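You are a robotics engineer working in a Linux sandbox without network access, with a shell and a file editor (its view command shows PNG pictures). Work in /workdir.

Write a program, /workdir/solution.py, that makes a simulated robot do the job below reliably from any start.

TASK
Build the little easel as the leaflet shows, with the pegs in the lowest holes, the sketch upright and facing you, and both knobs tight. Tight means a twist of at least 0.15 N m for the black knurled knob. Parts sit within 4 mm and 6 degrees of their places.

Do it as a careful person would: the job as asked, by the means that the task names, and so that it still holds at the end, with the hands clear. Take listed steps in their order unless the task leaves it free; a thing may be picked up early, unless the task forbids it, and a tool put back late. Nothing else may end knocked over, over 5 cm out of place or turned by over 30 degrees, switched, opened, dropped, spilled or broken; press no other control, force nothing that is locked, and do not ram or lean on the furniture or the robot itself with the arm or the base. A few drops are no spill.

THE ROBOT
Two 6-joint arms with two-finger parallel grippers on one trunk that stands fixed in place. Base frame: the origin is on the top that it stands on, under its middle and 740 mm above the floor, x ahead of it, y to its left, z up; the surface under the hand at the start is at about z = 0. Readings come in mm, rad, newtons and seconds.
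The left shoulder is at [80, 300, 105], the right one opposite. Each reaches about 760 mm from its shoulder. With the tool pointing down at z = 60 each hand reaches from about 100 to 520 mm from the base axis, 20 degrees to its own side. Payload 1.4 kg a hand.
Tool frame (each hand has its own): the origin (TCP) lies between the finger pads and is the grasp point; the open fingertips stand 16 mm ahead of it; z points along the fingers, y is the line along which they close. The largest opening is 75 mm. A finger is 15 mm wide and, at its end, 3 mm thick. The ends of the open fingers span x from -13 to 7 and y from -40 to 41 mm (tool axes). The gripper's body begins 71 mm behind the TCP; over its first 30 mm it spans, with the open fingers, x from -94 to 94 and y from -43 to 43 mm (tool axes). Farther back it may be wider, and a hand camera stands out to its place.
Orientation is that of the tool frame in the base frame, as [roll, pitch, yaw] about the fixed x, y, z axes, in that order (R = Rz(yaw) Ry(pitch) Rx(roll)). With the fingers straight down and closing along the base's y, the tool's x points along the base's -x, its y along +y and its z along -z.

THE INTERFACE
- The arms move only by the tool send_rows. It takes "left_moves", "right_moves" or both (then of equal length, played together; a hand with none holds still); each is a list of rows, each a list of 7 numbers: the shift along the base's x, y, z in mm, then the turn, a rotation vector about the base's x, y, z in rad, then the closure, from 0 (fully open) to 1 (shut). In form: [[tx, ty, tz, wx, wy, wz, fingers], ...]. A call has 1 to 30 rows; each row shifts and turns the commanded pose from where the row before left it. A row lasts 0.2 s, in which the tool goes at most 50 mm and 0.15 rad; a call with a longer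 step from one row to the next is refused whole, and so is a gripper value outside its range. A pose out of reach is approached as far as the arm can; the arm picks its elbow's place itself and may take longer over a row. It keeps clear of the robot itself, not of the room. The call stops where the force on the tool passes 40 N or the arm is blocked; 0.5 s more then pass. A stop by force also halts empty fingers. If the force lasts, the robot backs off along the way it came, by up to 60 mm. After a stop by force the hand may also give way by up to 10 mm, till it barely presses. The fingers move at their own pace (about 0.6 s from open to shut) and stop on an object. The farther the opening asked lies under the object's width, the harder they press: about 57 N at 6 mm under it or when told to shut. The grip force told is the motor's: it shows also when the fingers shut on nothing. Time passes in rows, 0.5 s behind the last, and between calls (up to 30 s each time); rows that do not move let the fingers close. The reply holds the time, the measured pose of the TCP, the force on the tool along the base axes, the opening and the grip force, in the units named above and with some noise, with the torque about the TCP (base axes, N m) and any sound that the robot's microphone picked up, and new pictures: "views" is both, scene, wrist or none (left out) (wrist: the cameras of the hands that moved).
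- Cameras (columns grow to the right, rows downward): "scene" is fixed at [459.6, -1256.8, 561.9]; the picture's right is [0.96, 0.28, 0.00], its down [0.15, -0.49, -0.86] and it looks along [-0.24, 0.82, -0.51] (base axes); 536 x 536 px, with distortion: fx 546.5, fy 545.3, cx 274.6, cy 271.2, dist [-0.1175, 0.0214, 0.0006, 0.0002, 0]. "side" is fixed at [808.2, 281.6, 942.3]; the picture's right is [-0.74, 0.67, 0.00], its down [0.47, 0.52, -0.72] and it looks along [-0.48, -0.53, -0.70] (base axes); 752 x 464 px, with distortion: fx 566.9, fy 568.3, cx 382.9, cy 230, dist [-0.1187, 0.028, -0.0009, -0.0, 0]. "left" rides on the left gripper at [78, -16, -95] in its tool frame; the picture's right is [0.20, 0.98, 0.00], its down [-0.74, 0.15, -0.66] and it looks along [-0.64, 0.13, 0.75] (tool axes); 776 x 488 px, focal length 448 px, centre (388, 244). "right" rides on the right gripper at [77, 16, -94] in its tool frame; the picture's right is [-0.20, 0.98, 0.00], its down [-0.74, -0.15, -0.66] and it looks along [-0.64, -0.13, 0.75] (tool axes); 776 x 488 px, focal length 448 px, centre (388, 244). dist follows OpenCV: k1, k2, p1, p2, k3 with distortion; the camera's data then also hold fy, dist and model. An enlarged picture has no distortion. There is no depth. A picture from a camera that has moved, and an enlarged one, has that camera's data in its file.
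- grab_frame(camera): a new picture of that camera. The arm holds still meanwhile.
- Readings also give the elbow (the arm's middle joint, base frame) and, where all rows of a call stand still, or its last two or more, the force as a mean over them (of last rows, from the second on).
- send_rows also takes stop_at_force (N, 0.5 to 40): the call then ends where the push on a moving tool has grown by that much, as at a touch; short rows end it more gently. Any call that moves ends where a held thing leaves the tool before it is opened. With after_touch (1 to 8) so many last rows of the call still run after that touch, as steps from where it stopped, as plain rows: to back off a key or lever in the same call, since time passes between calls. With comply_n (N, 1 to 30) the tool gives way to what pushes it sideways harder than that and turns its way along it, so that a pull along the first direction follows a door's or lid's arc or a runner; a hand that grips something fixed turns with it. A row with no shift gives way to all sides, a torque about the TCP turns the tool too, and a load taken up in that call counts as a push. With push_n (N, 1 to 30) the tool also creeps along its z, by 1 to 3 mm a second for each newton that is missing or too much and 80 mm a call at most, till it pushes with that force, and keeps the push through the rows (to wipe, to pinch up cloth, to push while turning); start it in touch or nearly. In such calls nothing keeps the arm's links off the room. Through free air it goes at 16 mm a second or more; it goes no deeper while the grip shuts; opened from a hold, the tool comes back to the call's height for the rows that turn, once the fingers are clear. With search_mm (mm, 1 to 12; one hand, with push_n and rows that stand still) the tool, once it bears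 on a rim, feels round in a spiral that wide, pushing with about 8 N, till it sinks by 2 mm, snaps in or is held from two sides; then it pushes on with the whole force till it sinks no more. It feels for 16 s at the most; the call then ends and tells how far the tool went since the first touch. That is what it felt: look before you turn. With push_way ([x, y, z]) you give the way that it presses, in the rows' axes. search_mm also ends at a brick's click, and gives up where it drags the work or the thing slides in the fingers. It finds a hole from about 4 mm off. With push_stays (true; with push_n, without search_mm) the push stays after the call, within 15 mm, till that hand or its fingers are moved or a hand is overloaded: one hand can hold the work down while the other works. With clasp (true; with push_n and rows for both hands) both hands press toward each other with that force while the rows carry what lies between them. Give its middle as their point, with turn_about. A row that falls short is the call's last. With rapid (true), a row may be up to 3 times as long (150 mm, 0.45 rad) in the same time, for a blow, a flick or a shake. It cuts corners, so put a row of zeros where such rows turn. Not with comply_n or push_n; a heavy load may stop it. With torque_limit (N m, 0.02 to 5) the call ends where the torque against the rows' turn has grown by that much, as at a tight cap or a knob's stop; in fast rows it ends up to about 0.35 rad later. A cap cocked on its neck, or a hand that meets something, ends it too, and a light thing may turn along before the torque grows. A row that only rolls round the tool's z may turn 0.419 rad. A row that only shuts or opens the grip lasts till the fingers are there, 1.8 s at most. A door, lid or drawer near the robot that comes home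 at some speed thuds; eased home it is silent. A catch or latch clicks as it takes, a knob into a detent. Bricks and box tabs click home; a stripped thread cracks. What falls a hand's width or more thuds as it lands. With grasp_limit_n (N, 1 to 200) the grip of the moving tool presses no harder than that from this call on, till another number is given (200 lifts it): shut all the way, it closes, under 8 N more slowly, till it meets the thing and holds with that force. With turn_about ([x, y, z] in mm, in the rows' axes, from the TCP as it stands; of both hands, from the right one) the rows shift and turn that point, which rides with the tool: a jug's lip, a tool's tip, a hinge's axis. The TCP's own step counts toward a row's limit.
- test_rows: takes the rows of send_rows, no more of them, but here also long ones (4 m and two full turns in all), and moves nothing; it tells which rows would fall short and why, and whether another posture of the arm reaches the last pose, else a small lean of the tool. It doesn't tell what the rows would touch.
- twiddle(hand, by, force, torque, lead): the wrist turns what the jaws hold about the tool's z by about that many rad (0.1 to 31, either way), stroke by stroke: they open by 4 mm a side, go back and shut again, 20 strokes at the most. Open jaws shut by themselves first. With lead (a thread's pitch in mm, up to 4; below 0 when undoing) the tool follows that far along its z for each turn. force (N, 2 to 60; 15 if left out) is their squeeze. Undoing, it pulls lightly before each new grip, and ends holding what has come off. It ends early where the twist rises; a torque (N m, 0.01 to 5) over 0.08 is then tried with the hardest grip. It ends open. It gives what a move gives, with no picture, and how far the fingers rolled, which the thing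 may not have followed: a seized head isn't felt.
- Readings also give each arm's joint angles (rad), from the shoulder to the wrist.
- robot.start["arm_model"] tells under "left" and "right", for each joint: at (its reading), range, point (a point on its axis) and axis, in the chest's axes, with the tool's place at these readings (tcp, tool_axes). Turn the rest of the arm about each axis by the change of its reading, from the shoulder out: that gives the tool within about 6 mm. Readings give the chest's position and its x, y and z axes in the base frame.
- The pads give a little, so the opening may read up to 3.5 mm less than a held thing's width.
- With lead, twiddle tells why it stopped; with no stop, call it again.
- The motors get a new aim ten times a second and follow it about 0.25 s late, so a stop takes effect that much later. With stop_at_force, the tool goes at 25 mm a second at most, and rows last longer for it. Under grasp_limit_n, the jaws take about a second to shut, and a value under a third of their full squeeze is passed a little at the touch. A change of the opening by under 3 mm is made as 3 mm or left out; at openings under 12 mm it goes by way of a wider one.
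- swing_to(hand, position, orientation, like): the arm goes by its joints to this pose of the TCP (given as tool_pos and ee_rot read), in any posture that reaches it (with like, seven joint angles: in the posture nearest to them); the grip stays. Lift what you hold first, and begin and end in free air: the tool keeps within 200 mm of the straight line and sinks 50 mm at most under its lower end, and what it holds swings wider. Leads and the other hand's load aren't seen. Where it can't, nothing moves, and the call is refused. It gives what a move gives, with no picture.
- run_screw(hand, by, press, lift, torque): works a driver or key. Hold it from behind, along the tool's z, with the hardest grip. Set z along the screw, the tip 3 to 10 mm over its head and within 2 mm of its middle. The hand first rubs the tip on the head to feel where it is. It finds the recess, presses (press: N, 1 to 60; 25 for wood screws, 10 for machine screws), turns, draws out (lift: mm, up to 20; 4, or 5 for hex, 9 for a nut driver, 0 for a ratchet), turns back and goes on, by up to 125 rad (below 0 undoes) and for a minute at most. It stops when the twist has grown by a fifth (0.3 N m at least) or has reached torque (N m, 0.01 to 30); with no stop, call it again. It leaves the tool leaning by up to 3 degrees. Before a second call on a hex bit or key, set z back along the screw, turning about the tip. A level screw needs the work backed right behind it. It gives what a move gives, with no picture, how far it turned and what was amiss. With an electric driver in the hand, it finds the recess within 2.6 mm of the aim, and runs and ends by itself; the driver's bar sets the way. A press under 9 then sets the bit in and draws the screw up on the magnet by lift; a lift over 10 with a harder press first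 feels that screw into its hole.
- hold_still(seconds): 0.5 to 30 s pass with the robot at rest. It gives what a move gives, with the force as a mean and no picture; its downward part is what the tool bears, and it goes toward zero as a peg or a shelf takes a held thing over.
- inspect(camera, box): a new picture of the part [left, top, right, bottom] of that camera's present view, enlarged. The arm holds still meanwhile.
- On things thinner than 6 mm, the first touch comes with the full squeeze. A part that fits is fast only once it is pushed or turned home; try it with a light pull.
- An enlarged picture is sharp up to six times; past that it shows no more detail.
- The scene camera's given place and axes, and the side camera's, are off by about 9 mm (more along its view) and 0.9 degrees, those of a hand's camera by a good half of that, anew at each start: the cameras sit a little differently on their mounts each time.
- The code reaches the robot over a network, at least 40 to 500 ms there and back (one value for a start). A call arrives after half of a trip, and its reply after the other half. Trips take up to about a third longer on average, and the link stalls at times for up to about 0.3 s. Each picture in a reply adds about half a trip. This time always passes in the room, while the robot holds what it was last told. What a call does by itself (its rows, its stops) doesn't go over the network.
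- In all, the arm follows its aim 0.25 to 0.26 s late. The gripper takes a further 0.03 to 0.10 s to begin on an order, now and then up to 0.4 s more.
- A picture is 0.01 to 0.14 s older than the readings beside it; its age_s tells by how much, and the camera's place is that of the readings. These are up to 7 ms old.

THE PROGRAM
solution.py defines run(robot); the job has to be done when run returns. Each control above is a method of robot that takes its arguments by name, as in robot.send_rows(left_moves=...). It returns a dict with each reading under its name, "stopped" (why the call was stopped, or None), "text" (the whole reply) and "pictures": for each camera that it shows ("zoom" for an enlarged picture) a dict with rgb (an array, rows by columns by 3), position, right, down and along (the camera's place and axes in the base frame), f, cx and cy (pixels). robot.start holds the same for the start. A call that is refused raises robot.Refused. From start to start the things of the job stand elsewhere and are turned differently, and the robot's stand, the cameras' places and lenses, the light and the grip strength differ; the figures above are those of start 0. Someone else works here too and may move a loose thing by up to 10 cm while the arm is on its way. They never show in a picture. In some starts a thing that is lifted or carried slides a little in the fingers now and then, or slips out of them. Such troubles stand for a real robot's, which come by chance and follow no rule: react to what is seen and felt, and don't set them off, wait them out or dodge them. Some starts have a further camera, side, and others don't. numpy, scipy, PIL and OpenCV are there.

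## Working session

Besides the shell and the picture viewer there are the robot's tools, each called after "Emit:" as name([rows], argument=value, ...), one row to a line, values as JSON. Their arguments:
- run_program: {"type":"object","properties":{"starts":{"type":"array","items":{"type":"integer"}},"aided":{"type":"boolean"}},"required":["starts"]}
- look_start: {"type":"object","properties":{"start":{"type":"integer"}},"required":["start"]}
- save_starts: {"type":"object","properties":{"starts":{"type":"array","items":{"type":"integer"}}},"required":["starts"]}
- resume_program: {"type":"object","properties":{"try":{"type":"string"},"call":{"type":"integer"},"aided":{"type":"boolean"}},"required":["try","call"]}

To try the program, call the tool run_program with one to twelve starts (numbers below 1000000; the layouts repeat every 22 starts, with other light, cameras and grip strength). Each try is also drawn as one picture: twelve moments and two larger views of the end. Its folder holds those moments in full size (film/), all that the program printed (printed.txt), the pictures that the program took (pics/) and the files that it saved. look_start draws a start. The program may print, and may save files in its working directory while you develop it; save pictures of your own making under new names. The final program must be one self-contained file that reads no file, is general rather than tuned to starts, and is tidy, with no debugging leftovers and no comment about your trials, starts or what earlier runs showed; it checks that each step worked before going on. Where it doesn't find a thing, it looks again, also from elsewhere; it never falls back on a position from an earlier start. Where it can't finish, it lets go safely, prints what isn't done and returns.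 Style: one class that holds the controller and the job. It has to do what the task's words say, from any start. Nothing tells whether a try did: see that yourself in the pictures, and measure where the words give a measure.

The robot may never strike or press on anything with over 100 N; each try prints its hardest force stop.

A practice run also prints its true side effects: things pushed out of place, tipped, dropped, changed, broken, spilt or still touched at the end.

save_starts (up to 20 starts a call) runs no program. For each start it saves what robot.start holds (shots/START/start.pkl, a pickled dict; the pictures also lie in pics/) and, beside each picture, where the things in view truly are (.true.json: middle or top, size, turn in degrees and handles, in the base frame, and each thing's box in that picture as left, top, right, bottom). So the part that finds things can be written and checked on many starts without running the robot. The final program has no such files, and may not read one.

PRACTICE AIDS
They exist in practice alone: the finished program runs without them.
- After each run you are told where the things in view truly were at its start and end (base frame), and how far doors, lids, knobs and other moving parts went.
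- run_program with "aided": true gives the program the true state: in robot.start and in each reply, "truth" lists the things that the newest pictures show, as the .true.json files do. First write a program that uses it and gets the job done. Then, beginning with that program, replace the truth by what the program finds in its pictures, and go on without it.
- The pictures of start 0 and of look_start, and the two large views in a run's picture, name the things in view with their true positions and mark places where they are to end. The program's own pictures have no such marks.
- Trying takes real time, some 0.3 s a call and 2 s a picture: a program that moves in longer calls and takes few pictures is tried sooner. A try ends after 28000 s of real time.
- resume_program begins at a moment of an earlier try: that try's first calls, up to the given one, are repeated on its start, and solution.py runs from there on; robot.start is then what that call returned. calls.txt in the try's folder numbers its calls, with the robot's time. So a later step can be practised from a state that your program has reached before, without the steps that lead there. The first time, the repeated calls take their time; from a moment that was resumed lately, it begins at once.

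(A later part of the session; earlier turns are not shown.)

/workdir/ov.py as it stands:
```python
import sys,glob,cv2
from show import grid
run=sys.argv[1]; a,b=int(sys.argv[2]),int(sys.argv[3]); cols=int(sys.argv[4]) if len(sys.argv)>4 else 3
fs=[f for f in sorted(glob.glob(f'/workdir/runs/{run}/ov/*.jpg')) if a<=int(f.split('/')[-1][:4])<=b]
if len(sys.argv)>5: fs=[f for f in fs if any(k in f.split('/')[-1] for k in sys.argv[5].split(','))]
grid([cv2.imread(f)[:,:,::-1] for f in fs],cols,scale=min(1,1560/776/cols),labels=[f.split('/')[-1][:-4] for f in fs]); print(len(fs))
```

Emit:
run_program(starts=[66,68,77,81], aided=false)

```text
start 66: the program ran to its end; ended at 1985 s after 1071 calls; force stops 0; side effects: none; picture: runs/029_start66/film.png
truly, at the start (base frame, mm): easel plinth middle [273.0, -285.0, 14.0], turned 92.0 degrees; easel upright middle [326.0, -451.0, 9.0], turned 82.0 degrees; easel brace middle [240.0, -95.0, 31.0], turned 90.0 degrees; ledge peg middle [245.0, -8.0, 31.0], turned 90.0 degrees; easel upright middle [334.0, -513.0, 9.0], turned 88.0 degrees; easel brace middle [240.0, -50.0, 31.0], turned 90.0 degrees; ledge peg middle [245.0, 36.0, 31.0], turned 90.0 degrees; dust trough middle [409.0, -305.0, 8.0], turned 84.0 degrees; easel ledge middle [186.0, -681.0, 12.0], turned 86.0 degrees; cornfield sketch middle [180.0, -30.0, 56.0], turned 90.0 degrees; dark clamp bar middle [284.0, -648.0, 10.0], turned 88.0 degrees; easel top rail middle [376.0, -685.0, 7.0], turned 75.0 degrees; black knurled knob middle [374.0, -96.0, 8.0], turned 114.0 degrees; black knurled knob middle [312.0, -52.0, 8.0], turned 95.0 degrees
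truly, at the end (base frame, mm): easel plinth middle [343.0, -491.0, 14.0], turned -128.0 degrees; easel upright middle [385.0, -447.0, 121.0], turned 52.0 degrees; easel brace middle [413.0, -469.0, 39.0], turned -128.0 degrees; ledge peg middle [380.0, -443.0, 70.0], turned -123.0 degrees; easel upright middle [311.0, -542.0, 121.0], turned 52.0 degrees; easel brace middle [339.0, -563.0, 39.0], turned -128.0 degrees; ledge peg middle [305.0, -537.0, 70.0], turned -117.0 degrees; dust trough middle [306.0, -460.0, 31.0], turned -128.0 degrees; easel ledge middle [341.0, -489.0, 90.0], turned -128.0 degrees; cornfield sketch middle [333.0, -483.0, 137.0], turned -128.0 degrees; dark clamp bar middle [341.0, -489.0, 189.0], turned -128.0 degrees; easel top rail middle [347.0, -495.0, 222.0], turned 52.0 degrees; black knurled knob middle [311.0, -541.0, 237.0], turned -10.0 degrees; black knurled knob middle [385.0, -447.0, 237.0], turned -52.0 degrees
#115 setback: the trough has come out again secure secure mount_part
#962 setback: no grasp on the trough suits secure secure mend mount_part fetch plan
#1071 the easel is built
calls 1071 t 1985 real 3951

start 68: the program ran to its end; ended at 2262 s after 1025 calls; force stops 0; side effects: none; picture: runs/029_start68/film.png
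truly, at the start (base frame, mm): easel plinth middle [255.0, -225.0, 14.0], turned 66.0 degrees; easel upright middle [362.0, -390.0, 9.0], turned 98.0 degrees; easel brace middle [290.0, -45.0, 31.0], turned 90.0 degrees; ledge peg middle [295.0, 42.0, 31.0], turned 90.0 degrees; easel upright middle [383.0, -450.0, 9.0], turned 90.0 degrees; easel brace middle [290.0, 0.0, 31.0], turned 90.0 degrees; ledge peg middle [295.0, 86.0, 31.0], turned 90.0 degrees; dust trough middle [433.0, -274.0, 8.0], turned 117.0 degrees; easel ledge middle [187.0, -601.0, 12.0], turned 98.0 degrees; cornfield sketch middle [230.0, 20.0, 56.0], turned 90.0 degrees; dark clamp bar middle [290.0, -632.0, 10.0], turned 105.0 degrees; easel top rail middle [420.0, -623.0, 7.0], turned 115.0 degrees; black knurled knob middle [407.0, -125.0, 8.0], turned 112.0 degrees; black knurled knob middle [464.0, -11.0, 8.0], turned 80.0 degrees
truly, at the end (base frame, mm): easel plinth middle [357.0, -490.0, 14.0], turned -129.0 degrees; easel upright middle [325.0, -541.0, 121.0], turned 51.0 degrees; easel brace middle [426.0, -468.0, 39.0], turned -129.0 degrees; ledge peg middle [394.0, -443.0, 70.0], turned -126.0 degrees; easel upright middle [400.0, -448.0, 121.0], turned 51.0 degrees; easel brace middle [352.0, -563.0, 39.0], turned -129.0 degrees; ledge peg middle [319.0, -536.0, 70.0], turned -128.0 degrees; dust trough middle [319.0, -459.0, 31.0], turned 51.0 degrees; easel ledge middle [355.0, -488.0, 90.0], turned -128.0 degrees; cornfield sketch middle [348.0, -482.0, 137.0], turned -129.0 degrees; dark clamp bar middle [357.0, -490.0, 189.0], turned -129.0 degrees; easel top rail middle [363.0, -496.0, 222.0], turned 52.0 degrees; black knurled knob middle [326.0, -541.0, 237.0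], turned 5.0 degrees; black knurled knob middle [400.0, -448.0, 237.0], turned -50.0 degrees
#695 setback: the knob 2 does not go in secure secure mount_part insert
#1025 the easel is built
calls 1025 t 2261 real 4308

start 77: the program ran to its end; ended at 177 s after 70 calls; force stops 0; side effects: none; picture: runs/029_start77/film.png
truly, at the start (base frame, mm): easel plinth middle [247.0, -290.0, 14.0], turned 69.0 degrees; easel upright middle [236.0, -453.0, 9.0], turned 89.0 degrees; easel brace middle [240.0, -95.0, 31.0], turned 90.0 degrees; ledge peg middle [245.0, -8.0, 31.0], turned 90.0 degrees; easel upright middle [226.0, -515.0, 9.0], turned 99.0 degrees; easel brace middle [240.0, -50.0, 31.0], turned 90.0 degrees; ledge peg middle [245.0, 36.0, 31.0], turned 90.0 degrees; dust trough middle [431.0, -336.0, 8.0], turned 107.0 degrees; easel ledge middle [174.0, -692.0, 12.0], turned 95.0 degrees; cornfield sketch middle [180.0, -30.0, 56.0], turned 90.0 degrees; dark clamp bar middle [269.0, -686.0, 10.0], turned 85.0 degrees; easel top rail middle [351.0, -694.0, 7.0], turned 87.0 degrees; black knurled knob middle [387.0, -78.0, 8.0], turned 100.0 degrees; black knurled knob middle [390.0, -27.0, 8.0], turned 84.0 degrees
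truly, at the end (base frame, mm): easel plinth middle [247.0, -290.0, 14.0], turned 69.0 degrees; easel upright middle [236.0, -453.0, 9.0], turned 89.0 degrees; easel brace middle [240.0, -95.0, 31.0], turned 90.0 degrees; ledge peg middle [245.0, -8.0, 31.0], turned 90.0 degrees; easel upright middle [226.0, -515.0, 9.0], turned 99.0 degrees; easel brace middle [240.0, -50.0, 31.0], turned 90.0 degrees; ledge peg middle [245.0, 36.0, 31.0], turned 90.0 degrees; dust trough middle [431.0, -336.0, 8.0], turned 107.0 degrees; easel ledge middle [174.0, -692.0, 12.0], turned 95.0 degrees; cornfield sketch middle [180.0, -30.0, 56.0], turned 90.0 degrees; dark clamp bar middle [269.0, -686.0, 10.0], turned 85.0 degrees; easel top rail middle [351.0, -694.0, 7.0], turned 87.0 degrees; black knurled knob middle [387.0, -78.0, 8.0], turned 100.0 degrees; black knurled knob middle [390.0, -27.0, 8.0], turned 84.0 degrees
#69 nowhere to be seen: rail locate
#70 the trough is not in its place; the upright 1 is not in its place; the upright 2 is not in its place; the brace 1 is not in its place; the brace 2 is not in its place; the peg 1 is not in its place; the peg 2 is not in its place; the ledge is not in its place; the sketch is not in its place; the clamp is not in its place; the rail is not in its place; the knob 2 is not in its place; the knob 1 is not in its place; the knob 2 is not tight; the knob 1 is not tight; the sketch does not face the robot
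calls 70 t 177 real 299

start 81: the program ran to its end; ended at 815 s after 498 calls; force stops 0; side effects: none; picture: runs/029_start81/film.png
truly, at the start (base frame, mm): easel plinth middle [279.0, -232.0, 14.0], turned 97.0 degrees; easel upright middle [346.0, -377.0, 9.0], turned 87.0 degrees; easel brace middle [290.0, -45.0, 31.0], turned 90.0 degrees; ledge peg middle [295.0, 42.0, 31.0], turned 90.0 degrees; easel upright middle [317.0, -455.0, 9.0], turned 94.0 degrees; easel brace middle [290.0, 0.0, 31.0], turned 90.0 degrees; ledge peg middle [295.0, 86.0, 31.0], turned 90.0 degrees; dust trough middle [472.0, -169.0, 8.0], turned 93.0 degrees; easel ledge middle [254.0, -588.0, 12.0], turned 89.0 degrees; cornfield sketch middle [230.0, 20.0, 56.0], turned 90.0 degrees; dark clamp bar middle [335.0, -600.0, 10.0], turned 92.0 degrees; easel top rail middle [439.0, -618.0, 7.0], turned 87.0 degrees; black knurled knob middle [377.0, -75.0, 8.0], turned 64.0 degrees; black knurled knob middle [451.0, 41.0, 8.0], turned 75.0 degrees
truly, at the end (base frame, mm): easel plinth middle [390.0, -227.0, 14.0], turned -4.0 degrees; easel upright middle [330.0, -216.0, 121.0], turned 176.0 degrees; easel brace middle [332.0, -181.0, 39.0], turned -4.0 degrees; ledge peg middle [330.0, -223.0, 70.0], turned 6.0 degrees; easel upright middle [450.0, -224.0, 121.0], turned 176.0 degrees; easel brace middle [452.0, -189.0, 39.0], turned -4.0 degrees; ledge peg middle [450.0, -231.0, 70.0], turned -1.0 degrees; dust trough middle [387.0, -276.0, 31.0], turned -3.0 degrees; easel ledge middle [254.0, -588.0, 12.0], turned 89.0 degrees; cornfield sketch middle [230.0, 20.0, 56.0], turned 90.0 degrees; dark clamp bar middle [335.0, -600.0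, 10.0], turned 92.0 degrees; easel top rail middle [439.0, -618.0, 7.0], turned 87.0 degrees; black knurled knob middle [377.0, -75.0, 8.0], turned 64.0 degrees; black knurled knob middle [451.0, 41.0, 8.0], turned 75.0 degrees; easel leaflet middle [71.0, -630.0, 133.0], turned 91.0 degrees
#445 setback: there is no spot to take the ledge anew secure secure mount_part fetch plan
#455 setback: there is no spot to take the ledge anew secure secure mount_part fetch plan
#465 setback: there is no spot to take the ledge anew secure secure mount_part fetch plan
#475 setback: there is no spot to take the ledge anew secure secure mount_part fetch plan
#486 setback: there is no spot to take the ledge anew secure secure mount_part fetch plan
#498 setback: there is no spot to take the ledge anew secure secure mount_part fetch plan
calls 498 t 814 real 1432
```

```bash
cd /workdir; grep -n "rail" runs/029_start77/log.txt | cut -c1-140 | head -50; for r in 66 68; do echo == $r; grep "== CK\|^SAY\|MEND" runs/029_start$r/log.txt | cut -c1-100; done
```

```text
48:   see right rail: share 0.00 n 0 odds 0.0 d [ 0.  0. -0.] [0. 0. 0.]
49:   glance rail [ 188. -256.] -23.988625526956174 0.49 0.82
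50:   glance rail [492. -16.] 6.011374473043828 0.45 0.57
51:   glance rail [492. -60.] 6.011374473043828 0.42 0.57
52:   body rail 0.64 36
54:   body rail 0.59 41
104:   see right rail: share 0.00 n 0 odds 0.0 d [-0.  0. -0.] [0. 0. 0.]
105:   glance rail [500.  24.] -0.45216495102962145 0.42 1.0
106:   glance rail [500. -16.] -0.45216495102962145 0.28 1.0
107:   glance rail [500.  60.] 5.547835048970379 0.24 1.0
151:   see right rail: share 0.00 n 0 odds 0.0 d [ 0. -0. -0.] [0. 0. 0.]
152:   glance rail [ 500. -100.] -0.6646175902826721 0.5 0.95
153:   glance rail [ 496. -200.] -0.6646175902826721 0.47 0.96
154:   glance rail [ 500. -136.] -0.6646175902826721 0.44 1.0
186:   see right rail: share 0.00 n 0 odds 0.0 d [-0.  0.  0.] [0. 0. 0.]
187:   glance rail [496. -88.] -0.6127426084844807 0.47 0.98
188:   glance rail [ 496. -156.] -0.6127426084844807 0.4 0.99
189:   glance rail [ 496. -196.] -0.6127426084844807 0.38 0.99
225:   see right rail: share 0.00 n 0 odds 0.0 d [ 0. -0. -0.] [0. 0. 0.]
226:   glance rail [ 260. -508.] -78.69686430015729 0.42 0.79
227:   glance rail [ 496. -264.] -0.6968643001572803 0.39 0.82
228:   glance rail [ 216. -516.] -78.69686430015729 0.37 0.73
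260:   see right rail: share 0.00 n 0 odds 0.0 d [0. 0. 0.] [0. 0. 0.]
261:   glance rail [496. -52.] -0.5800502293123445 0.45 1.0
262:   glance rail [496. -88.] -0.5800502293123445 0.42 0.96
263:   glance rail [496. -16.] -0.5800502293123445 0.42 1.0
294:   see right rail: share 0.00 n 0 odds 0.0 d [-0. -0.  0.] [0. 0. 0.]
295:   glance rail [496.  40.] -0.470065540751141 0.31 0.66
296:   glance rail [492.  76.] 17.52993445924886 0.22 0.99
297:   glance rail [496.   4.] -0.470065540751141 0.2 0.52
328:   see right rail: share 0.00 n 0 odds 0.0 d [-0.  0.  0.] [0. 0. 0.]
329:   glance rail [ 492. -240.] -0.5330553250136537 0.45 0.92
330:   glance rail [ 492. -204.] -0.5330553250136537 0.37 0.67
331:   glance rail [ 492. -276.] -0.5330553250136537 0.33 1.0
366:   see right rail: share 0.00 n 0 odds 0.0 d [-0. -0.  0.] [0. 0. 0.]
367:   glance rail [ 492. -156.] -0.5056278502506302 0.48 0.97
368:   glance rail [ 492. -192.] -0.5056278502506302 0.42 1.0
369:   glance rail [ 492. -228.] -0.5056278502506302 0.41 1.0
403:   see right rail: share 0.00 n 0 odds 0.0 d [ 0. -0.  0.] [0. 0. 0.]
404:   glance rail [ 248. -512.] -78.6472340067318 0.74 1.0
405:   glance rail [ 212. -516.] -78.6472340067318 0.73 1.0
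406:   glance rail [ 176. -524.] -78.6472340067318 0.62 1.0
407:   body rail 0.8 45
409:   body rail 0.8 45
411:   body rail 0.69 45
449:   see right rail: share 0.00 n 0 odds 0.0 d [-0.  0.  0.] [0. 0. 0.]
450:   glance rail [ 260. -508.] -78.30728236025789 0.51 0.71
451:   glance rail [ 308. -500.] -78.30728236025789 0.46 0.62
452:   glance rail [ 200. -520.] -78.30728236025789 0.4 0.59
453:   body rail 0.56 36
== 66
== CK survey call 45 t 116 real 192 send 83 grab 46
== CK cal call 56 t 141 real 250 send 99 grab 60 insp 7
SAY setback: the trough has come out again ['secure', 'secure', 'mount_part']
== CK trough call 155 t 266 real 476 send 230 grab 96 insp 45
== CK upright1 call 219 t 358 real 649 send 342 grab 121 insp 66
== CK upright2 call 266 t 429 real 789 send 430 grab 141 insp 85
== CK brace1 call 310 t 501 real 915 send 505 grab 159 insp 99
== CK brace2 call 356 t 574 real 1046 send 584 grab 180 insp 111
== CK peg1 call 405 t 664 real 1193 send 681 grab 197 insp 127
== CK peg2 call 435 t 722 real 1285 send 735 grab 210 insp 141
== CK ledge call 500 t 832 real 1486 send 854 grab 233 insp 173
== CK sketch call 553 t 911 real 1681 send 956 grab 252 insp 226
== CK clamp call 603 t 999 real 1849 send 1069 grab 270 insp 245
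== CK rail call 638 t 1056 real 1976 send 1145 grab 287 insp 265
== CK knob2 call 667 t 1104 real 2087 send 1211 grab 300 insp 283
== CK knob1 call 725 t 1184 real 2300 send 1332 grab 330 insp 323
== CK tight2 call 812 t 1429 real 2855 send 1832 grab 365 insp 323
== CK tight1 call 898 t 1682 real 3394 send 2326 grab 393 insp 323
== CK face2 call 953 t 1754 real 3575 send 2421 grab 414 insp 374
MEND trough [-1.59  3.95 -4.61 -0.14  0.84  0.17]
SAY setback: no grasp on the trough suits ['secure', 'secure', 'mend', 'mount_part', 'fetch', 'plan'
MEND peg 1 [-0.41 -0.26  6.06 -0.25  2.33 -0.01]
MEND peg 1 [-0.17 -0.5   4.1  -0.87  1.61  0.  ]
MEND peg 1 [-0.15 -0.35  3.86 -0.33  1.59 -0.  ]
MEND peg 2 [-0.3   0.05  6.5   0.78  2.82 -0.04]
MEND peg 2 [-0.22  0.11  4.41  0.62  2.05 -0.04]
MEND peg 2 [-0.26  0.14  4.1   0.64  2.15 -0.04]
MEND peg 2 [-0.19  0.02  4.12  0.47  1.81 -0.04]
SAY the easel is built 
== 68
== CK survey call 13 t 40 real 67 send 18 grab 22
== CK cal call 24 t 65 real 124 send 33 grab 39 insp 8
== CK trough call 52 t 123 real 214 send 87 grab 50 insp 24
== CK upright1 call 115 t 246 real 418 send 215 grab 77 insp 52
== CK upright2 call 162 t 333 real 573 send 316 grab 99 insp 74
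== CK brace1 call 208 t 423 real 718 send 405 grab 123 insp 89
== CK brace2 call 274 t 553 real 936 send 540 grab 156 insp 115
== CK peg1 call 321 t 659 real 1100 send 642 grab 177 insp 136
== CK peg2 call 353 t 732 real 1214 send 713 grab 193 insp 152
== CK ledge call 420 t 871 real 1463 send 850 grab 222 insp 206
== CK sketch call 475 t 975 real 1691 send 967 grab 247 insp 269
== CK clamp call 533 t 1100 real 1900 send 1107 grab 270 insp 294
== CK rail call 574 t 1184 real 2080 send 1215 grab 294 insp 322
SAY setback: the knob 2 does not go in ['secure', 'secure', 'mount_part', 'insert']
== CK knob2 call 732 t 1461 real 2694 send 1578 grab 382 insp 428
== CK knob1 call 759 t 1515 real 2811 send 1650 grab 396 insp 448
== CK tight2 call 849 t 1799 real 3341 send 2134 grab 426 insp 448
== CK tight1 call 936 t 2074 real 3929 send 2657 grab 465 insp 448
== CK face2 call 993 t 2173 real 4175 send 2776 grab 491 insp 528
MEND peg 2 [-0.6  -0.31  3.82 -0.76  2.2   0.01]
MEND peg 2 [-0.25 -0.37  3.14 -0.91  1.58  0.02]
SAY the easel is built 
```

```bash
cd /workdir && for r in 66 68 81; do echo == $r; grep "^led in\|^shove\|^slide" runs/029_start$r/log.txt | sed -E 's/ +/ /g; s/\[ /[/g' | cut -c1-90; done
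```

```text
== 66
led in trough [-2.28 0.54 3.57 0.15 0.69 -0.5 ]
led in trough [-2.42 2.29 4.05 0.47 0.07 0.17]
led in trough [-0.37 3.4 2.17 1.56 0.12 0.49]
led in trough [-4.5 0.12 2.16 -0.14 0.87 -0.3 ]
led in trough [0.12 2.74 -0.21 1.38 0.08 0.57]
slide plinth 21 [352.13 -258.94 -58. ] [-31.76 82.2 37.57]
led in upright 1 [0.65 0.26 22. -0.28 0.17 0.27]
led in upright 1 [-0.16 -0.09 12.71 -0.14 0.55 -0.1 ]
led in upright 2 [0.45 -0.34 22.75 -1.17 -1.74 1.09]
led in upright 2 [-0.39 -0.25 12.52 -0.34 1.26 -0.37]
led in brace 1 [-0.39 -0.14 5.45 0.21 0.62 0.12]
led in brace 2 [-0.78 0.1 7.63 0.25 1.15 -0.29]
slide upright 1 21 [363.23 -235.55 -96. ] [0. -8.05 110.61]
led in peg 1 [0.77 0.24 24.51 -0.4 0.73 -0.28]
led in peg 2 [0.41 0.56 23.72 0.08 0.16 0.9 ]
led in ledge [0.41 0.69 120.8 -0.1 -0.23 0.05]
led in sketch [-5.5 4.57 15.26 0.18 -1.52 0.33]
led in sketch [-0.05 0.41 7.11 0.08 0.46 0.22]
led in clamp [-0.26 -0.58 18.29 -0.61 0.33 0.04]
led in rail [-1.05 1.02 10.22 -0.45 0.67 0.18]
led in knob 2 [1.41 -1.88 0.01 -0.11 0.22 -0.05]
led in knob 1 [-1.12 0.94 2.99 0.4 0.71 0.76]
led in knob 1 [2.03 -3.23 2.58 -0.21 2.25 1.17]
led in knob 1 [-0.78 -5.21 2.6 -0.3 1.07 0.51]
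led in knob 1 [0.46 -1.22 -0.07 -0.32 -0.32 0.32]
shove (6, -110, 0) 60 116.55805742714927
shoved [21.4 0.4 0.1 0.1 -0. -10.4] [2.19 10.92 -2.13]
shoved [22.6 -1.2 0.1 0. -0. -11.5] [1.79 9.33 -1.46]
shoved [18.9 -0.6 0. 0. -0. -9.7] [2.22 12.28 -2.54]
shoved [20.1 -1.1 0.1 0. 0. -10.2] [1.92 11.77 -5.85]
shove (157, 0, 0) 60 85.46981905414793
shoved [5.6 36.5 -0. 0. -0.1 -13.6] [-9.12 0.68 -2.92]
shoved [5. 37.1 -0. 0. -0. -14. ] [-6.33 0.63 -2.16]
shoved [3.9 36.7 -0.1 0. -0.1 -13.7] [-6.36 0.53 -3.31]
shoved [5.7 34.8 -0.1 0. -0. -13.9] [-6.89 0.63 -3.4 ]
shove (157, 0, 0) 45 37.65210282348687
shoved [4.5 32.6 -0. -0. -0. -13. ] [-8.57 -0.44 -1.55]
shoved [7.7 35.7 -0.1 -0. 0. -13.5] [-8.95 -0.43 -2.76]
== 68
led in trough [0.29 -0.13 0.09 0.08 1.05 0.64]
slide plinth 21 [436.59 -219.95 -54. ] [-31.76 -82.2 37.57]
led in upright 1 [2.4 -0.66 24.18 -0.67 -1.48 0.63]
led in upright 1 [-0.39 -0.08 15.61 -0.04 1.37 0.32]
led in upright 2 [1.66 0.33 24.04 -0.01 -1.7 0.59]
led in upright 2 [-0.08 -0.22 15.11 0.26 1.11 0.13]
led in brace 1 [-0.09 0.16 6.34 -0.35 0.83 0.45]
led in brace 2 [-0.46 -3.69 13.58 -1.31 -1.1 0.75]
led in brace 2 [-1.17 0.24 7.11 -0.1 1. 0.5 ]
slide upright 1 21 [396.69 -252.68 -100. ] [0. -9.01 83.12]
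led in peg 1 [-0.1 0.25 25.12 0.49 0.37 0.53]
led in peg 2 [0.25 0.43 25.08 -0.03 -0.2 0.99]
led in ledge [-0.52 -0.19 118.75 0.33 0.68 0.18]
led in sketch [-2.95 2.68 15.2 0.09 -2.14 0.49]
led in sketch [-0.36 -1.07 5.97 -0.25 -0.34 -0.13]
led in clamp [0.16 -1.37 16.94 -1.16 -0.27 -0.36]
led in rail [0.71 -1.14 10.21 -0.02 0.25 0.54]
led in knob 2 [2.89 -2.5 2.43 0.77 1.36 0.6 ]
led in knob 2 [-1.16 0.22 2.78 0.72 0.1 0.28]
led in knob 2 [-1.13 1.43 2.66 0.5 1.58 0.14]
led in knob 2 [2.39 -0.59 2.59 0.83 0.39 -0.12]
led in knob 2 [-1.79 -0.84 2.85 0.84 0.89 0.4 ]
led in knob 2 [1.17 1.41 2.8 0.67 1.21 0.07]
led in knob 2 [-1.68 -0.84 2.66 0.28 1.62 0.11]
led in knob 2 [2.57 3.2 2.8 0.64 0.92 0.18]
led in knob 2 [0.36 -0.83 1.82 0.45 -0.21 0.16]
led in knob 2 [0.93 -0.7 -0.16 -0.17 0.09 -0.24]
led in knob 1 [0.59 -0.76 -0.13 0.18 -0.04 -0.2 ]
shove (6, -110, 0) 60 109.81799587931465
shoved [19.9 0.7 -0. -0. -0. -9.9] [1.43 11.29 -2.72]
shoved [21.6 -1.3 -0. -0. 0. -11.2] [1.06 11.15 -3.63]
shoved [19.9 -0.1 0. -0. 0. -10.3] [1.39 13.64 -3.4 ]
shoved [19.2 -1.2 0. -0. -0. -10.3] [1.2 13.16 -4.8 ]
shove (157, 0, 0) 60 77.92297931489952
shoved [5.1 36.2 0.1 0. -0. -13.7] [-6.53 0.99 -5.26]
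shoved [4.6 35. 0.1 0. 0. -13.3] [-7.21 0.89 -6.5 ]
shoved [5. 36.7 0.1 0. 0. -13.6] [-6.55 0.68 -7.46]
shoved [4. 32.9 0.1 0. 0. -12.3] [-9.07 0.89 -7.17]
shove (157, 0, 0) 45 33.39224984825793
shoved [2.4 28.3 0.1 0. 0. -11.4] [-14.01 1.04 -6.61]
shoved [3.9 31.7 0.1 0. 0. -11.2] [-13.85 0.8 -6.4 ]
== 81
led in trough [-2.65 -1.25 4.34 -0.26 0.57 -0.39]
led in trough [-4.95 -2.76 4.68 -0.61 1.41 -0.37]
led in trough [2.69 1.34 4.08 0.17 -0.95 0.44]
led in trough [-2.72 0.16 3.88 0.19 1.2 -0.12]
led in trough [-3.87 0.55 4.18 -0.06 0.27 -0.1 ]
led in trough [-2.52 1.52 4. 0.01 0.93 -0.2 ]
led in trough [1.27 -0.2 0.24 0.09 -0.53 0.19]
slide plinth 21 [401.25 -202.15 -50. ] [-31.76 82.2 37.57]
led in upright 1 [0.96 0.5 22.13 -0.85 -1.17 0.83]
led in upright 1 [-0.16 0.15 14.33 -0.05 0.99 0.08]
led in upright 2 [0.13 -0.12 13.27 -0.87 0.19 0.23]
led in brace 1 [0.92 -2.27 12.34 -1.05 -0.28 1.04]
led in brace 1 [-1.15 0.26 4.94 0.6 1.64 0.05]
led in brace 2 [0.79 0.27 5.55 -0.42 0.71 0.08]
slide upright 1 21 [392.57 -229.31 -96. ] [0. -9.01 83.12]
led in peg 1 [0.99 0.38 23.76 0.5 -0.01 -0.25]
led in peg 2 [0.8 0.67 25.29 0.47 -0.22 0.87]
```

```bash
cd /workdir && grep "^#\|leaflet" runs/029_start77/log.txt | cut -c1-120 | head -50; python3 ov.py 029_start77 0 24 3
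```

```text
#1 t5 r 22r [-48.7 103.6 239.3] [ 70.7   9.5 -86.2] c1.00  -> [ 352.3 -194.   367.7] F [-1.9  2.2 -2.4] T [-0.11 -0.03 -
#2 grab_frame {'camera': 'right'}
#3 t9 r 12r [-103.8  120.8 -170. ] [-11.7   6.   55.6] c1.00  -> [248.5 -71.8 201.8] F [-4.  -1.  -1.3] T [ 0.05  0.   -
#4 grab_frame {'camera': 'right'}
#5 t16 r 7r [-15.8  29.1 172.8] [ 14.4  -0.3 -18.3] c1.00  -> [230.  -44.8 369.4] F [ 1.5 -1.1 -1.6] T [-0.1  -0.03  0.0
#6 grab_frame {'camera': 'right'}
#7 grab_frame {'camera': 'scene'}
#8 grab_frame {'camera': 'side'}
#9 grab_frame {'camera': 'right'}
   leaflet side [ -66.77 -630.61] 1.36 1.0
#10 t25 r 11r [  89.8 -153.6   40.8] [-18.2 -24.9 -43.6] c1.00  -> [ 319.3 -196.1  410.8] F [-0.4  1.5 -3.6] T [0.02 0.1
#11 grab_frame {'camera': 'right'}
   see right leaflet: share 0.00 n 0 odds 0.0 d [-0. -0.  0.] [0. 0. 0.]
#12 t30 r 7r [ 48.5 -42.3 -58.8] [17.2 16.3 -4.3] c1.00  -> [ 369.2 -239.9  354. ] F [0.1 0.5 2.1] T [-0.05  0.09  0.01]
#13 grab_frame {'camera': 'right'}
   see right leaflet: share 0.00 n 0 odds 0.0 d [-0.  0. -0.] [0. 0. 0.]
#14 t35 r 9r [ -46.2 -139.5   65.7] [-20.3 -12.9 -30.5] c1.00  -> [ 323.1 -378.   419.8] F [ 0.7 -0.4  3.5] T [ 0.1  -0.
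#15 grab_frame {'camera': 'right'}
   see right leaflet: share 0.00 n 0 odds 0.0 d [0. 0. 0.] [0. 0. 0.]
#16 t42 r 13r [ -4.9 249.7 -43.2] [24.  13.5 56.6] c1.00  -> [ 319.7 -130.5  376.5] F [ 2.  -1.8  2.7] T [-0.11 -0.04 -0
#17 grab_frame {'camera': 'right'}
   see right leaflet: share 0.00 n 0 odds 0.0 d [-0.  0.  0.] [0. 0. 0.]
#18 t46 r 8r [-99.1  58.7  35.5] [-15.5 -23.1  11.9] c1.00  -> [219.  -69.4 413.1] F [ 0.2 -1.2 -1.7] T [ 0.03 -0.05  0.
#19 grab_frame {'camera': 'right'}
   see right leaflet: share 0.00 n 0 odds 0.0 d [0. 0. 0.] [0. 0. 0.]
#20 t52 r 12r [ 120.2 -230.6    0.2] [ -0.5  -0.4 -55.6] c1.00  -> [ 338.6 -300.9  409.5] F [ 1.6 -0.3  5.2] T [ 0.03  0
#21 grab_frame {'camera': 'right'}
   see right leaflet: share 0.00 n 0 odds 0.0 d [-0. -0.  0.] [0. 0. 0.]
#22 t56 r 7r [ 33.  -52.2 -56.1] [22.8  8.  -2.6] c1.00  -> [ 371.8 -352.7  354.3] F [ 0.  -1.   2.8] T [-0.05  0.07  0.
#23 grab_frame {'camera': 'right'}
   see right leaflet: share 0.00 n 0 odds 0.0 d [0. 0. 0.] [0. 0. 0.]
#24 t61 r 9r [ -93.2 -115.2   66.7] [-23.9  -4.7 -31.2] c1.00  -> [ 280.8 -467.8  425.3] F [ 1.6  0.  -2.5] T [-0.01 -0.
#25 grab_frame {'camera': 'right'}
   see right leaflet: share 0.00 n 0 odds 0.0 d [-0. -0. -0.] [0. 0. 0.]
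#26 t68 r 9r [ -66.8  -50.2 -212.4] [ 33.3   7.7 -23.1] c1.00  -> [ 213.7 -516.5  212.2] F [-0.2 -2.6  3. ] T [ 0.08 -0.
#27 grab_frame {'camera': 'right'}
   see right leaflet: share 1.00 n 21 odds 0.9 d [-14.8  -0.7   0.1] [-0.  0.  0.]
#28 t73 r 5r [ 31.    7.5 -28.9] [-3.8 10.5 11.5] c1.00  -> [ 243.4 -507.6  183.1] F [-0.3  2.2 -2.8] T [ 0.13 -0.03 -0.
#29 grab_frame {'camera': 'right'}
   see right leaflet: share 0.95 n 21 odds 1.0 d [-0.7  0.1  0.8] [-0.1  0.   0. ]
#30 t77 r 6r [31.4 31.4  6.9] [-6.5 10.7 16.1] c1.00  -> [ 276.7 -480.5  190.6] F [-1.5  0.9 -2.1] T [-0.04 -0.06 -0.05]
#31 grab_frame {'camera': 'right'}
   see right leaflet: share 0.97 n 32 odds 1.0 d [-0.1 -0.3  0.8] [-0.   0.1  0.2]
#32 t81 r 5r [ 10.8 -24.5   3.5] [10.6 -8.5 -2.4] c1.00  -> [ 285.6 -505.8  191.7] F [-1.3  5.3 -3.5] T [-0.04  0.03 -0.
#33 grab_frame {'camera': 'right'}
   see right leaflet: share 0.80 n 5 odds 0.3 d [-0.2  0.3  0.1] [ 0.  0. -0.]
#34 t87 r 6r [-23.8 -37.   -4.2] [ 11.3  -8.  -13.9] c1.00  -> [ 260.9 -542.6  189.2] F [ 0.6 -0.3  2.3] T [-0.11  0.09 
#35 grab_frame {'camera': 'right'}
   see right leaflet: share 0.00 n 0 odds 0.0 d [ 0. -0.  0.] [0. 0. 0.]
#36 t91 r 5r [ 28.  -21.2 -40.8] [11.4 11.4  1.6] c1.00  -> [ 291.9 -561.9  148.1] F [-2.3  6.2 -2. ] T [-0.06 -0.05  0.
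10
```

View /workdir/m.png

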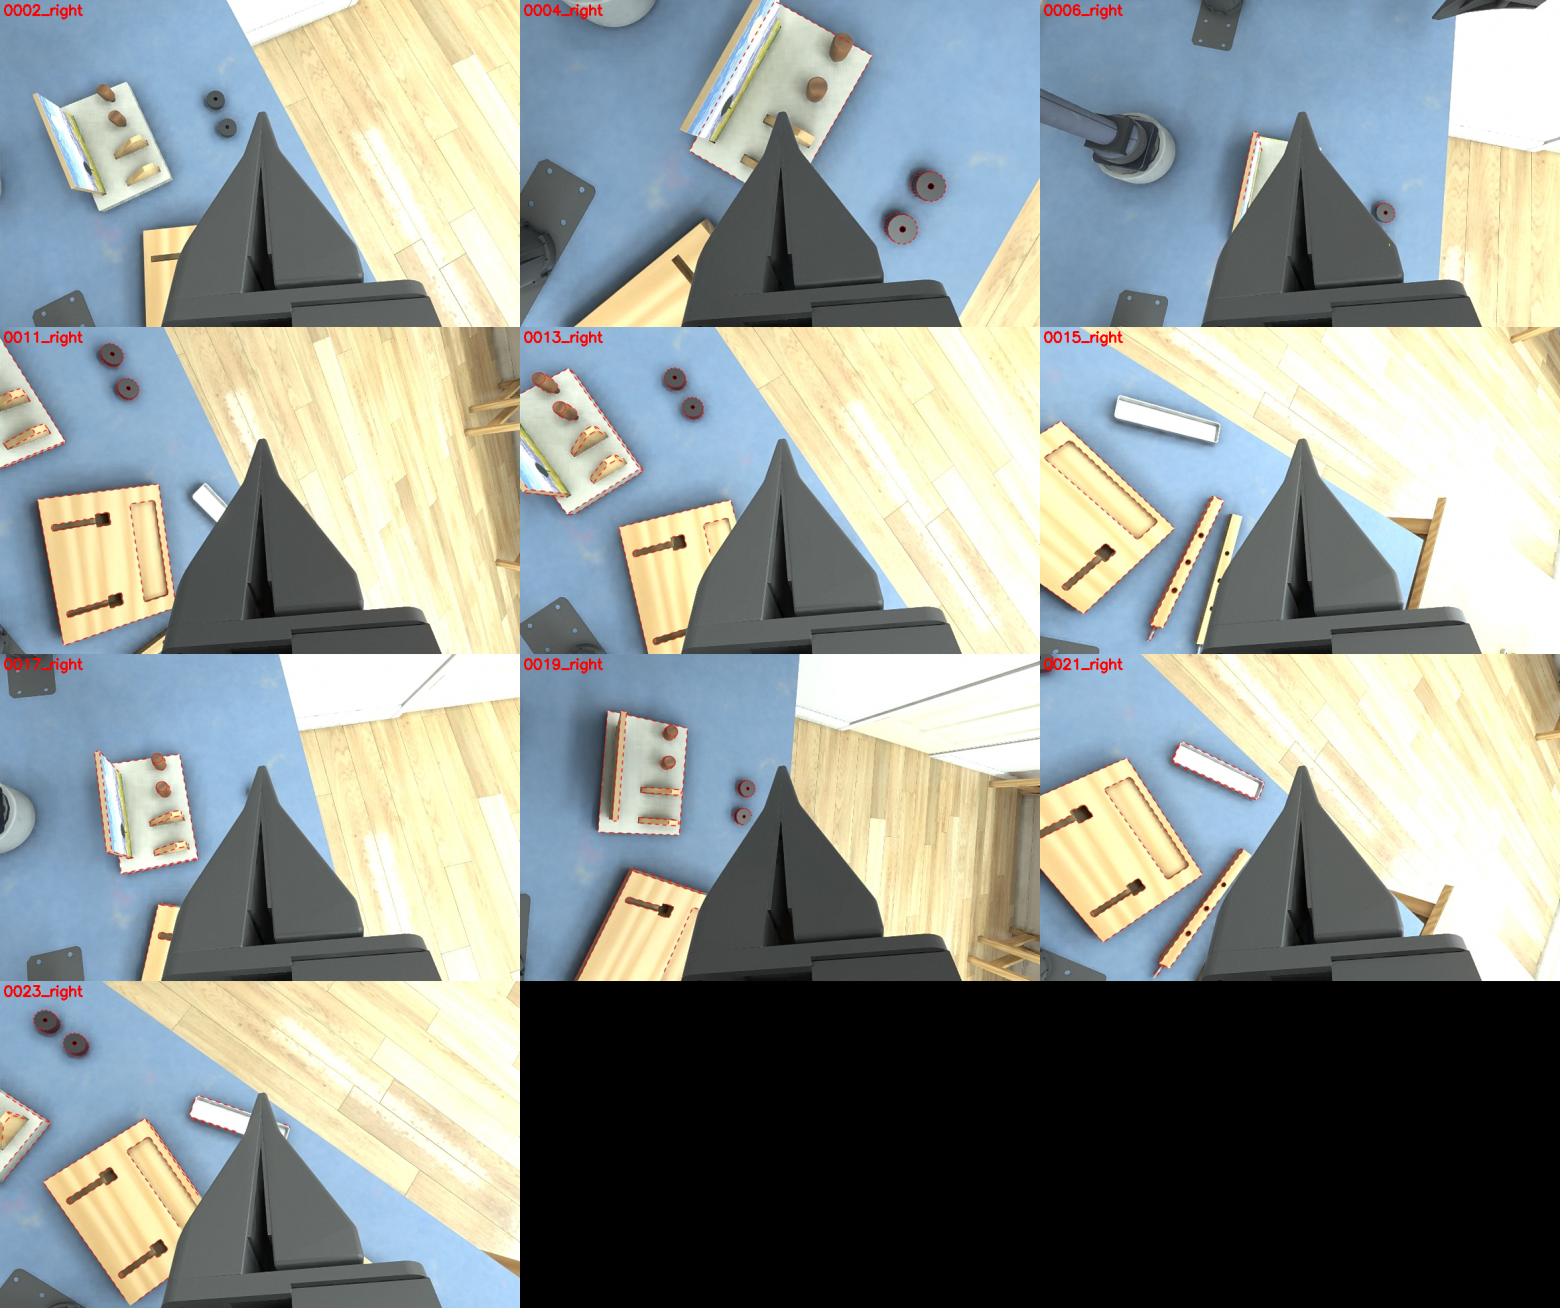

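```bash
cd /workdir && grep "^#.* r \|glance rail\|body rail\|ways\|share.*rail" runs/029_start77/log.txt | cut -c1-100 | sed -n '48,130p' | grep -v "496\.\|492\.\|500\." | head -70; python3 ov.py 029_start77 39 62 3
```

```text
#24 t61 r 9r [ -93.2 -115.2   66.7] [-23.9  -4.7 -31.2] c1.00  -> [ 280.8 -467.8  425.3] F [ 1.6  0.
   ways [0.55 0.83] 1.0
   ways [0.46 0.46] 1.0
   ways [0.58 0.6 ] 1.0
   glance rail [ 248. -512.] -78.6472340067318 0.74 1.0
   glance rail [ 212. -516.] -78.6472340067318 0.73 1.0
   glance rail [ 176. -524.] -78.6472340067318 0.62 1.0
   body rail 0.8 45
   ways [0.62 0.62] 1.0
   body rail 0.8 45
   ways [0.61 0.61] 1.0
   body rail 0.69 45
   ways [0.61 0.61] 1.0
#26 t68 r 9r [ -66.8  -50.2 -212.4] [ 33.3   7.7 -23.1] c1.00  -> [ 213.7 -516.5  212.2] F [-0.2 -2.
   ways [0.58 0.61] 0.86
   ways [0.9 1. ] 0.93
   ways [0.86 0.69] 0.56
   ways [0.92 1.  ] 0.62
   glance rail [ 260. -508.] -78.30728236025789 0.51 0.71
   glance rail [ 200. -520.] -78.30728236025789 0.4 0.59
   body rail 0.56 36
   body rail 0.5 32
   body rail 0.56 25
#28 t73 r 5r [ 31.    7.5 -28.9] [-3.8 10.5 11.5] c1.00  -> [ 243.4 -507.6  183.1] F [-0.3  2.2 -2.8
   ways [0.93 0.93] 0.47
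   glance rail [ 268. -508.] -78.30723499704933 0.46 0.46
   glance rail [ 184. -680.] 5.692765002950659 0.46 1.0
   glance rail [ 308. -504.] -84.30723499704933 0.45 0.53
   body rail 0.56 32
   body rail 0.56 34
#30 t77 r 6r [31.4 31.4  6.9] [-6.5 10.7 16.1] c1.00  -> [ 276.7 -480.5  190.6] F [-1.5  0.9 -2.1] T
   ways [1.   0.92] 0.59
   glance rail [ 260. -508.] -78.35782945094942 0.53 0.58
   glance rail [ 184. -684.] 5.642170549050582 0.52 1.0
   glance rail [ 296. -504.] -78.35782945094942 0.48 0.54
   body rail 0.74 50
   ways [0.73 0.73] 0.58
   body rail 0.69 49
   ways [0.69 0.69] 0.54
#32 t81 r 5r [ 10.8 -24.5   3.5] [10.6 -8.5 -2.4] c1.00  -> [ 285.6 -505.8  191.7] F [-1.3  5.3 -3.5
   ways [0.45 0.69] 0.93
   ways [0.4  0.56] 0.83
   ways [0.57 0.84] 0.74
   ways [0.56 0.58] 0.88
   ways [0.7  0.64] 0.46
   glance rail [ 188. -696.] 5.6562026293213705 0.52 0.99
   glance rail [ 256. -508.] -84.34379737067863 0.47 0.57
   body rail 0.58 26
   body rail 0.52 31
#34 t87 r 6r [-23.8 -37.   -4.2] [ 11.3  -8.  -13.9] c1.00  -> [ 260.9 -542.6  189.2] F [ 0.6 -0.3  
   ways [0.7  0.65] 0.53
   glance rail [ 260. -508.] -84.34235883349187 0.44 0.54
   glance rail [ 184. -680.] 5.65764116650813 0.43 0.87
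   body rail 0.46 46
   body rail 0.58 36
#36 t91 r 5r [ 28.  -21.2 -40.8] [11.4 11.4  1.6] c1.00  -> [ 291.9 -561.9  148.1] F [-2.3  6.2 -2. 
   ways [0.52 0.72] 0.58
   ways [0.57 0.84] 0.58
   ways [0.73 0.72] 0.43
   glance rail [ 260. -508.] -84.34314500077213 0.48 0.52
   glance rail [ 184. -680.] 5.65685499922788 0.43 0.62
   body rail 0.62 48
   ways [0.6 0.6] 0.39
   body rail 0.77 39
   ways [0.62 0.62] 0.52
   body rail 0.71 69
   ways [0.62 0.62] 0.62
#38 t98 r 14r [ 76.4 293.7 227.2] [ -7.6 -41.6  48.9] c1.00  -> [ 367.5 -270.6  373.9] F [-1.   2.3 
#40 t103 r 8r [-59.2  97.3  39.2] [-26.1 -16.1  13.2] c1.00  -> [ 306.8 -171.1  411.5] F [ 0.9  0.1 
#42 t109 r 12r [   0.5 -259.3    1.1] [ -0.8  -0.6 -55.5] c1.00  -> [ 307.7 -429.3  413.7] F [ 1.5 -
12
```

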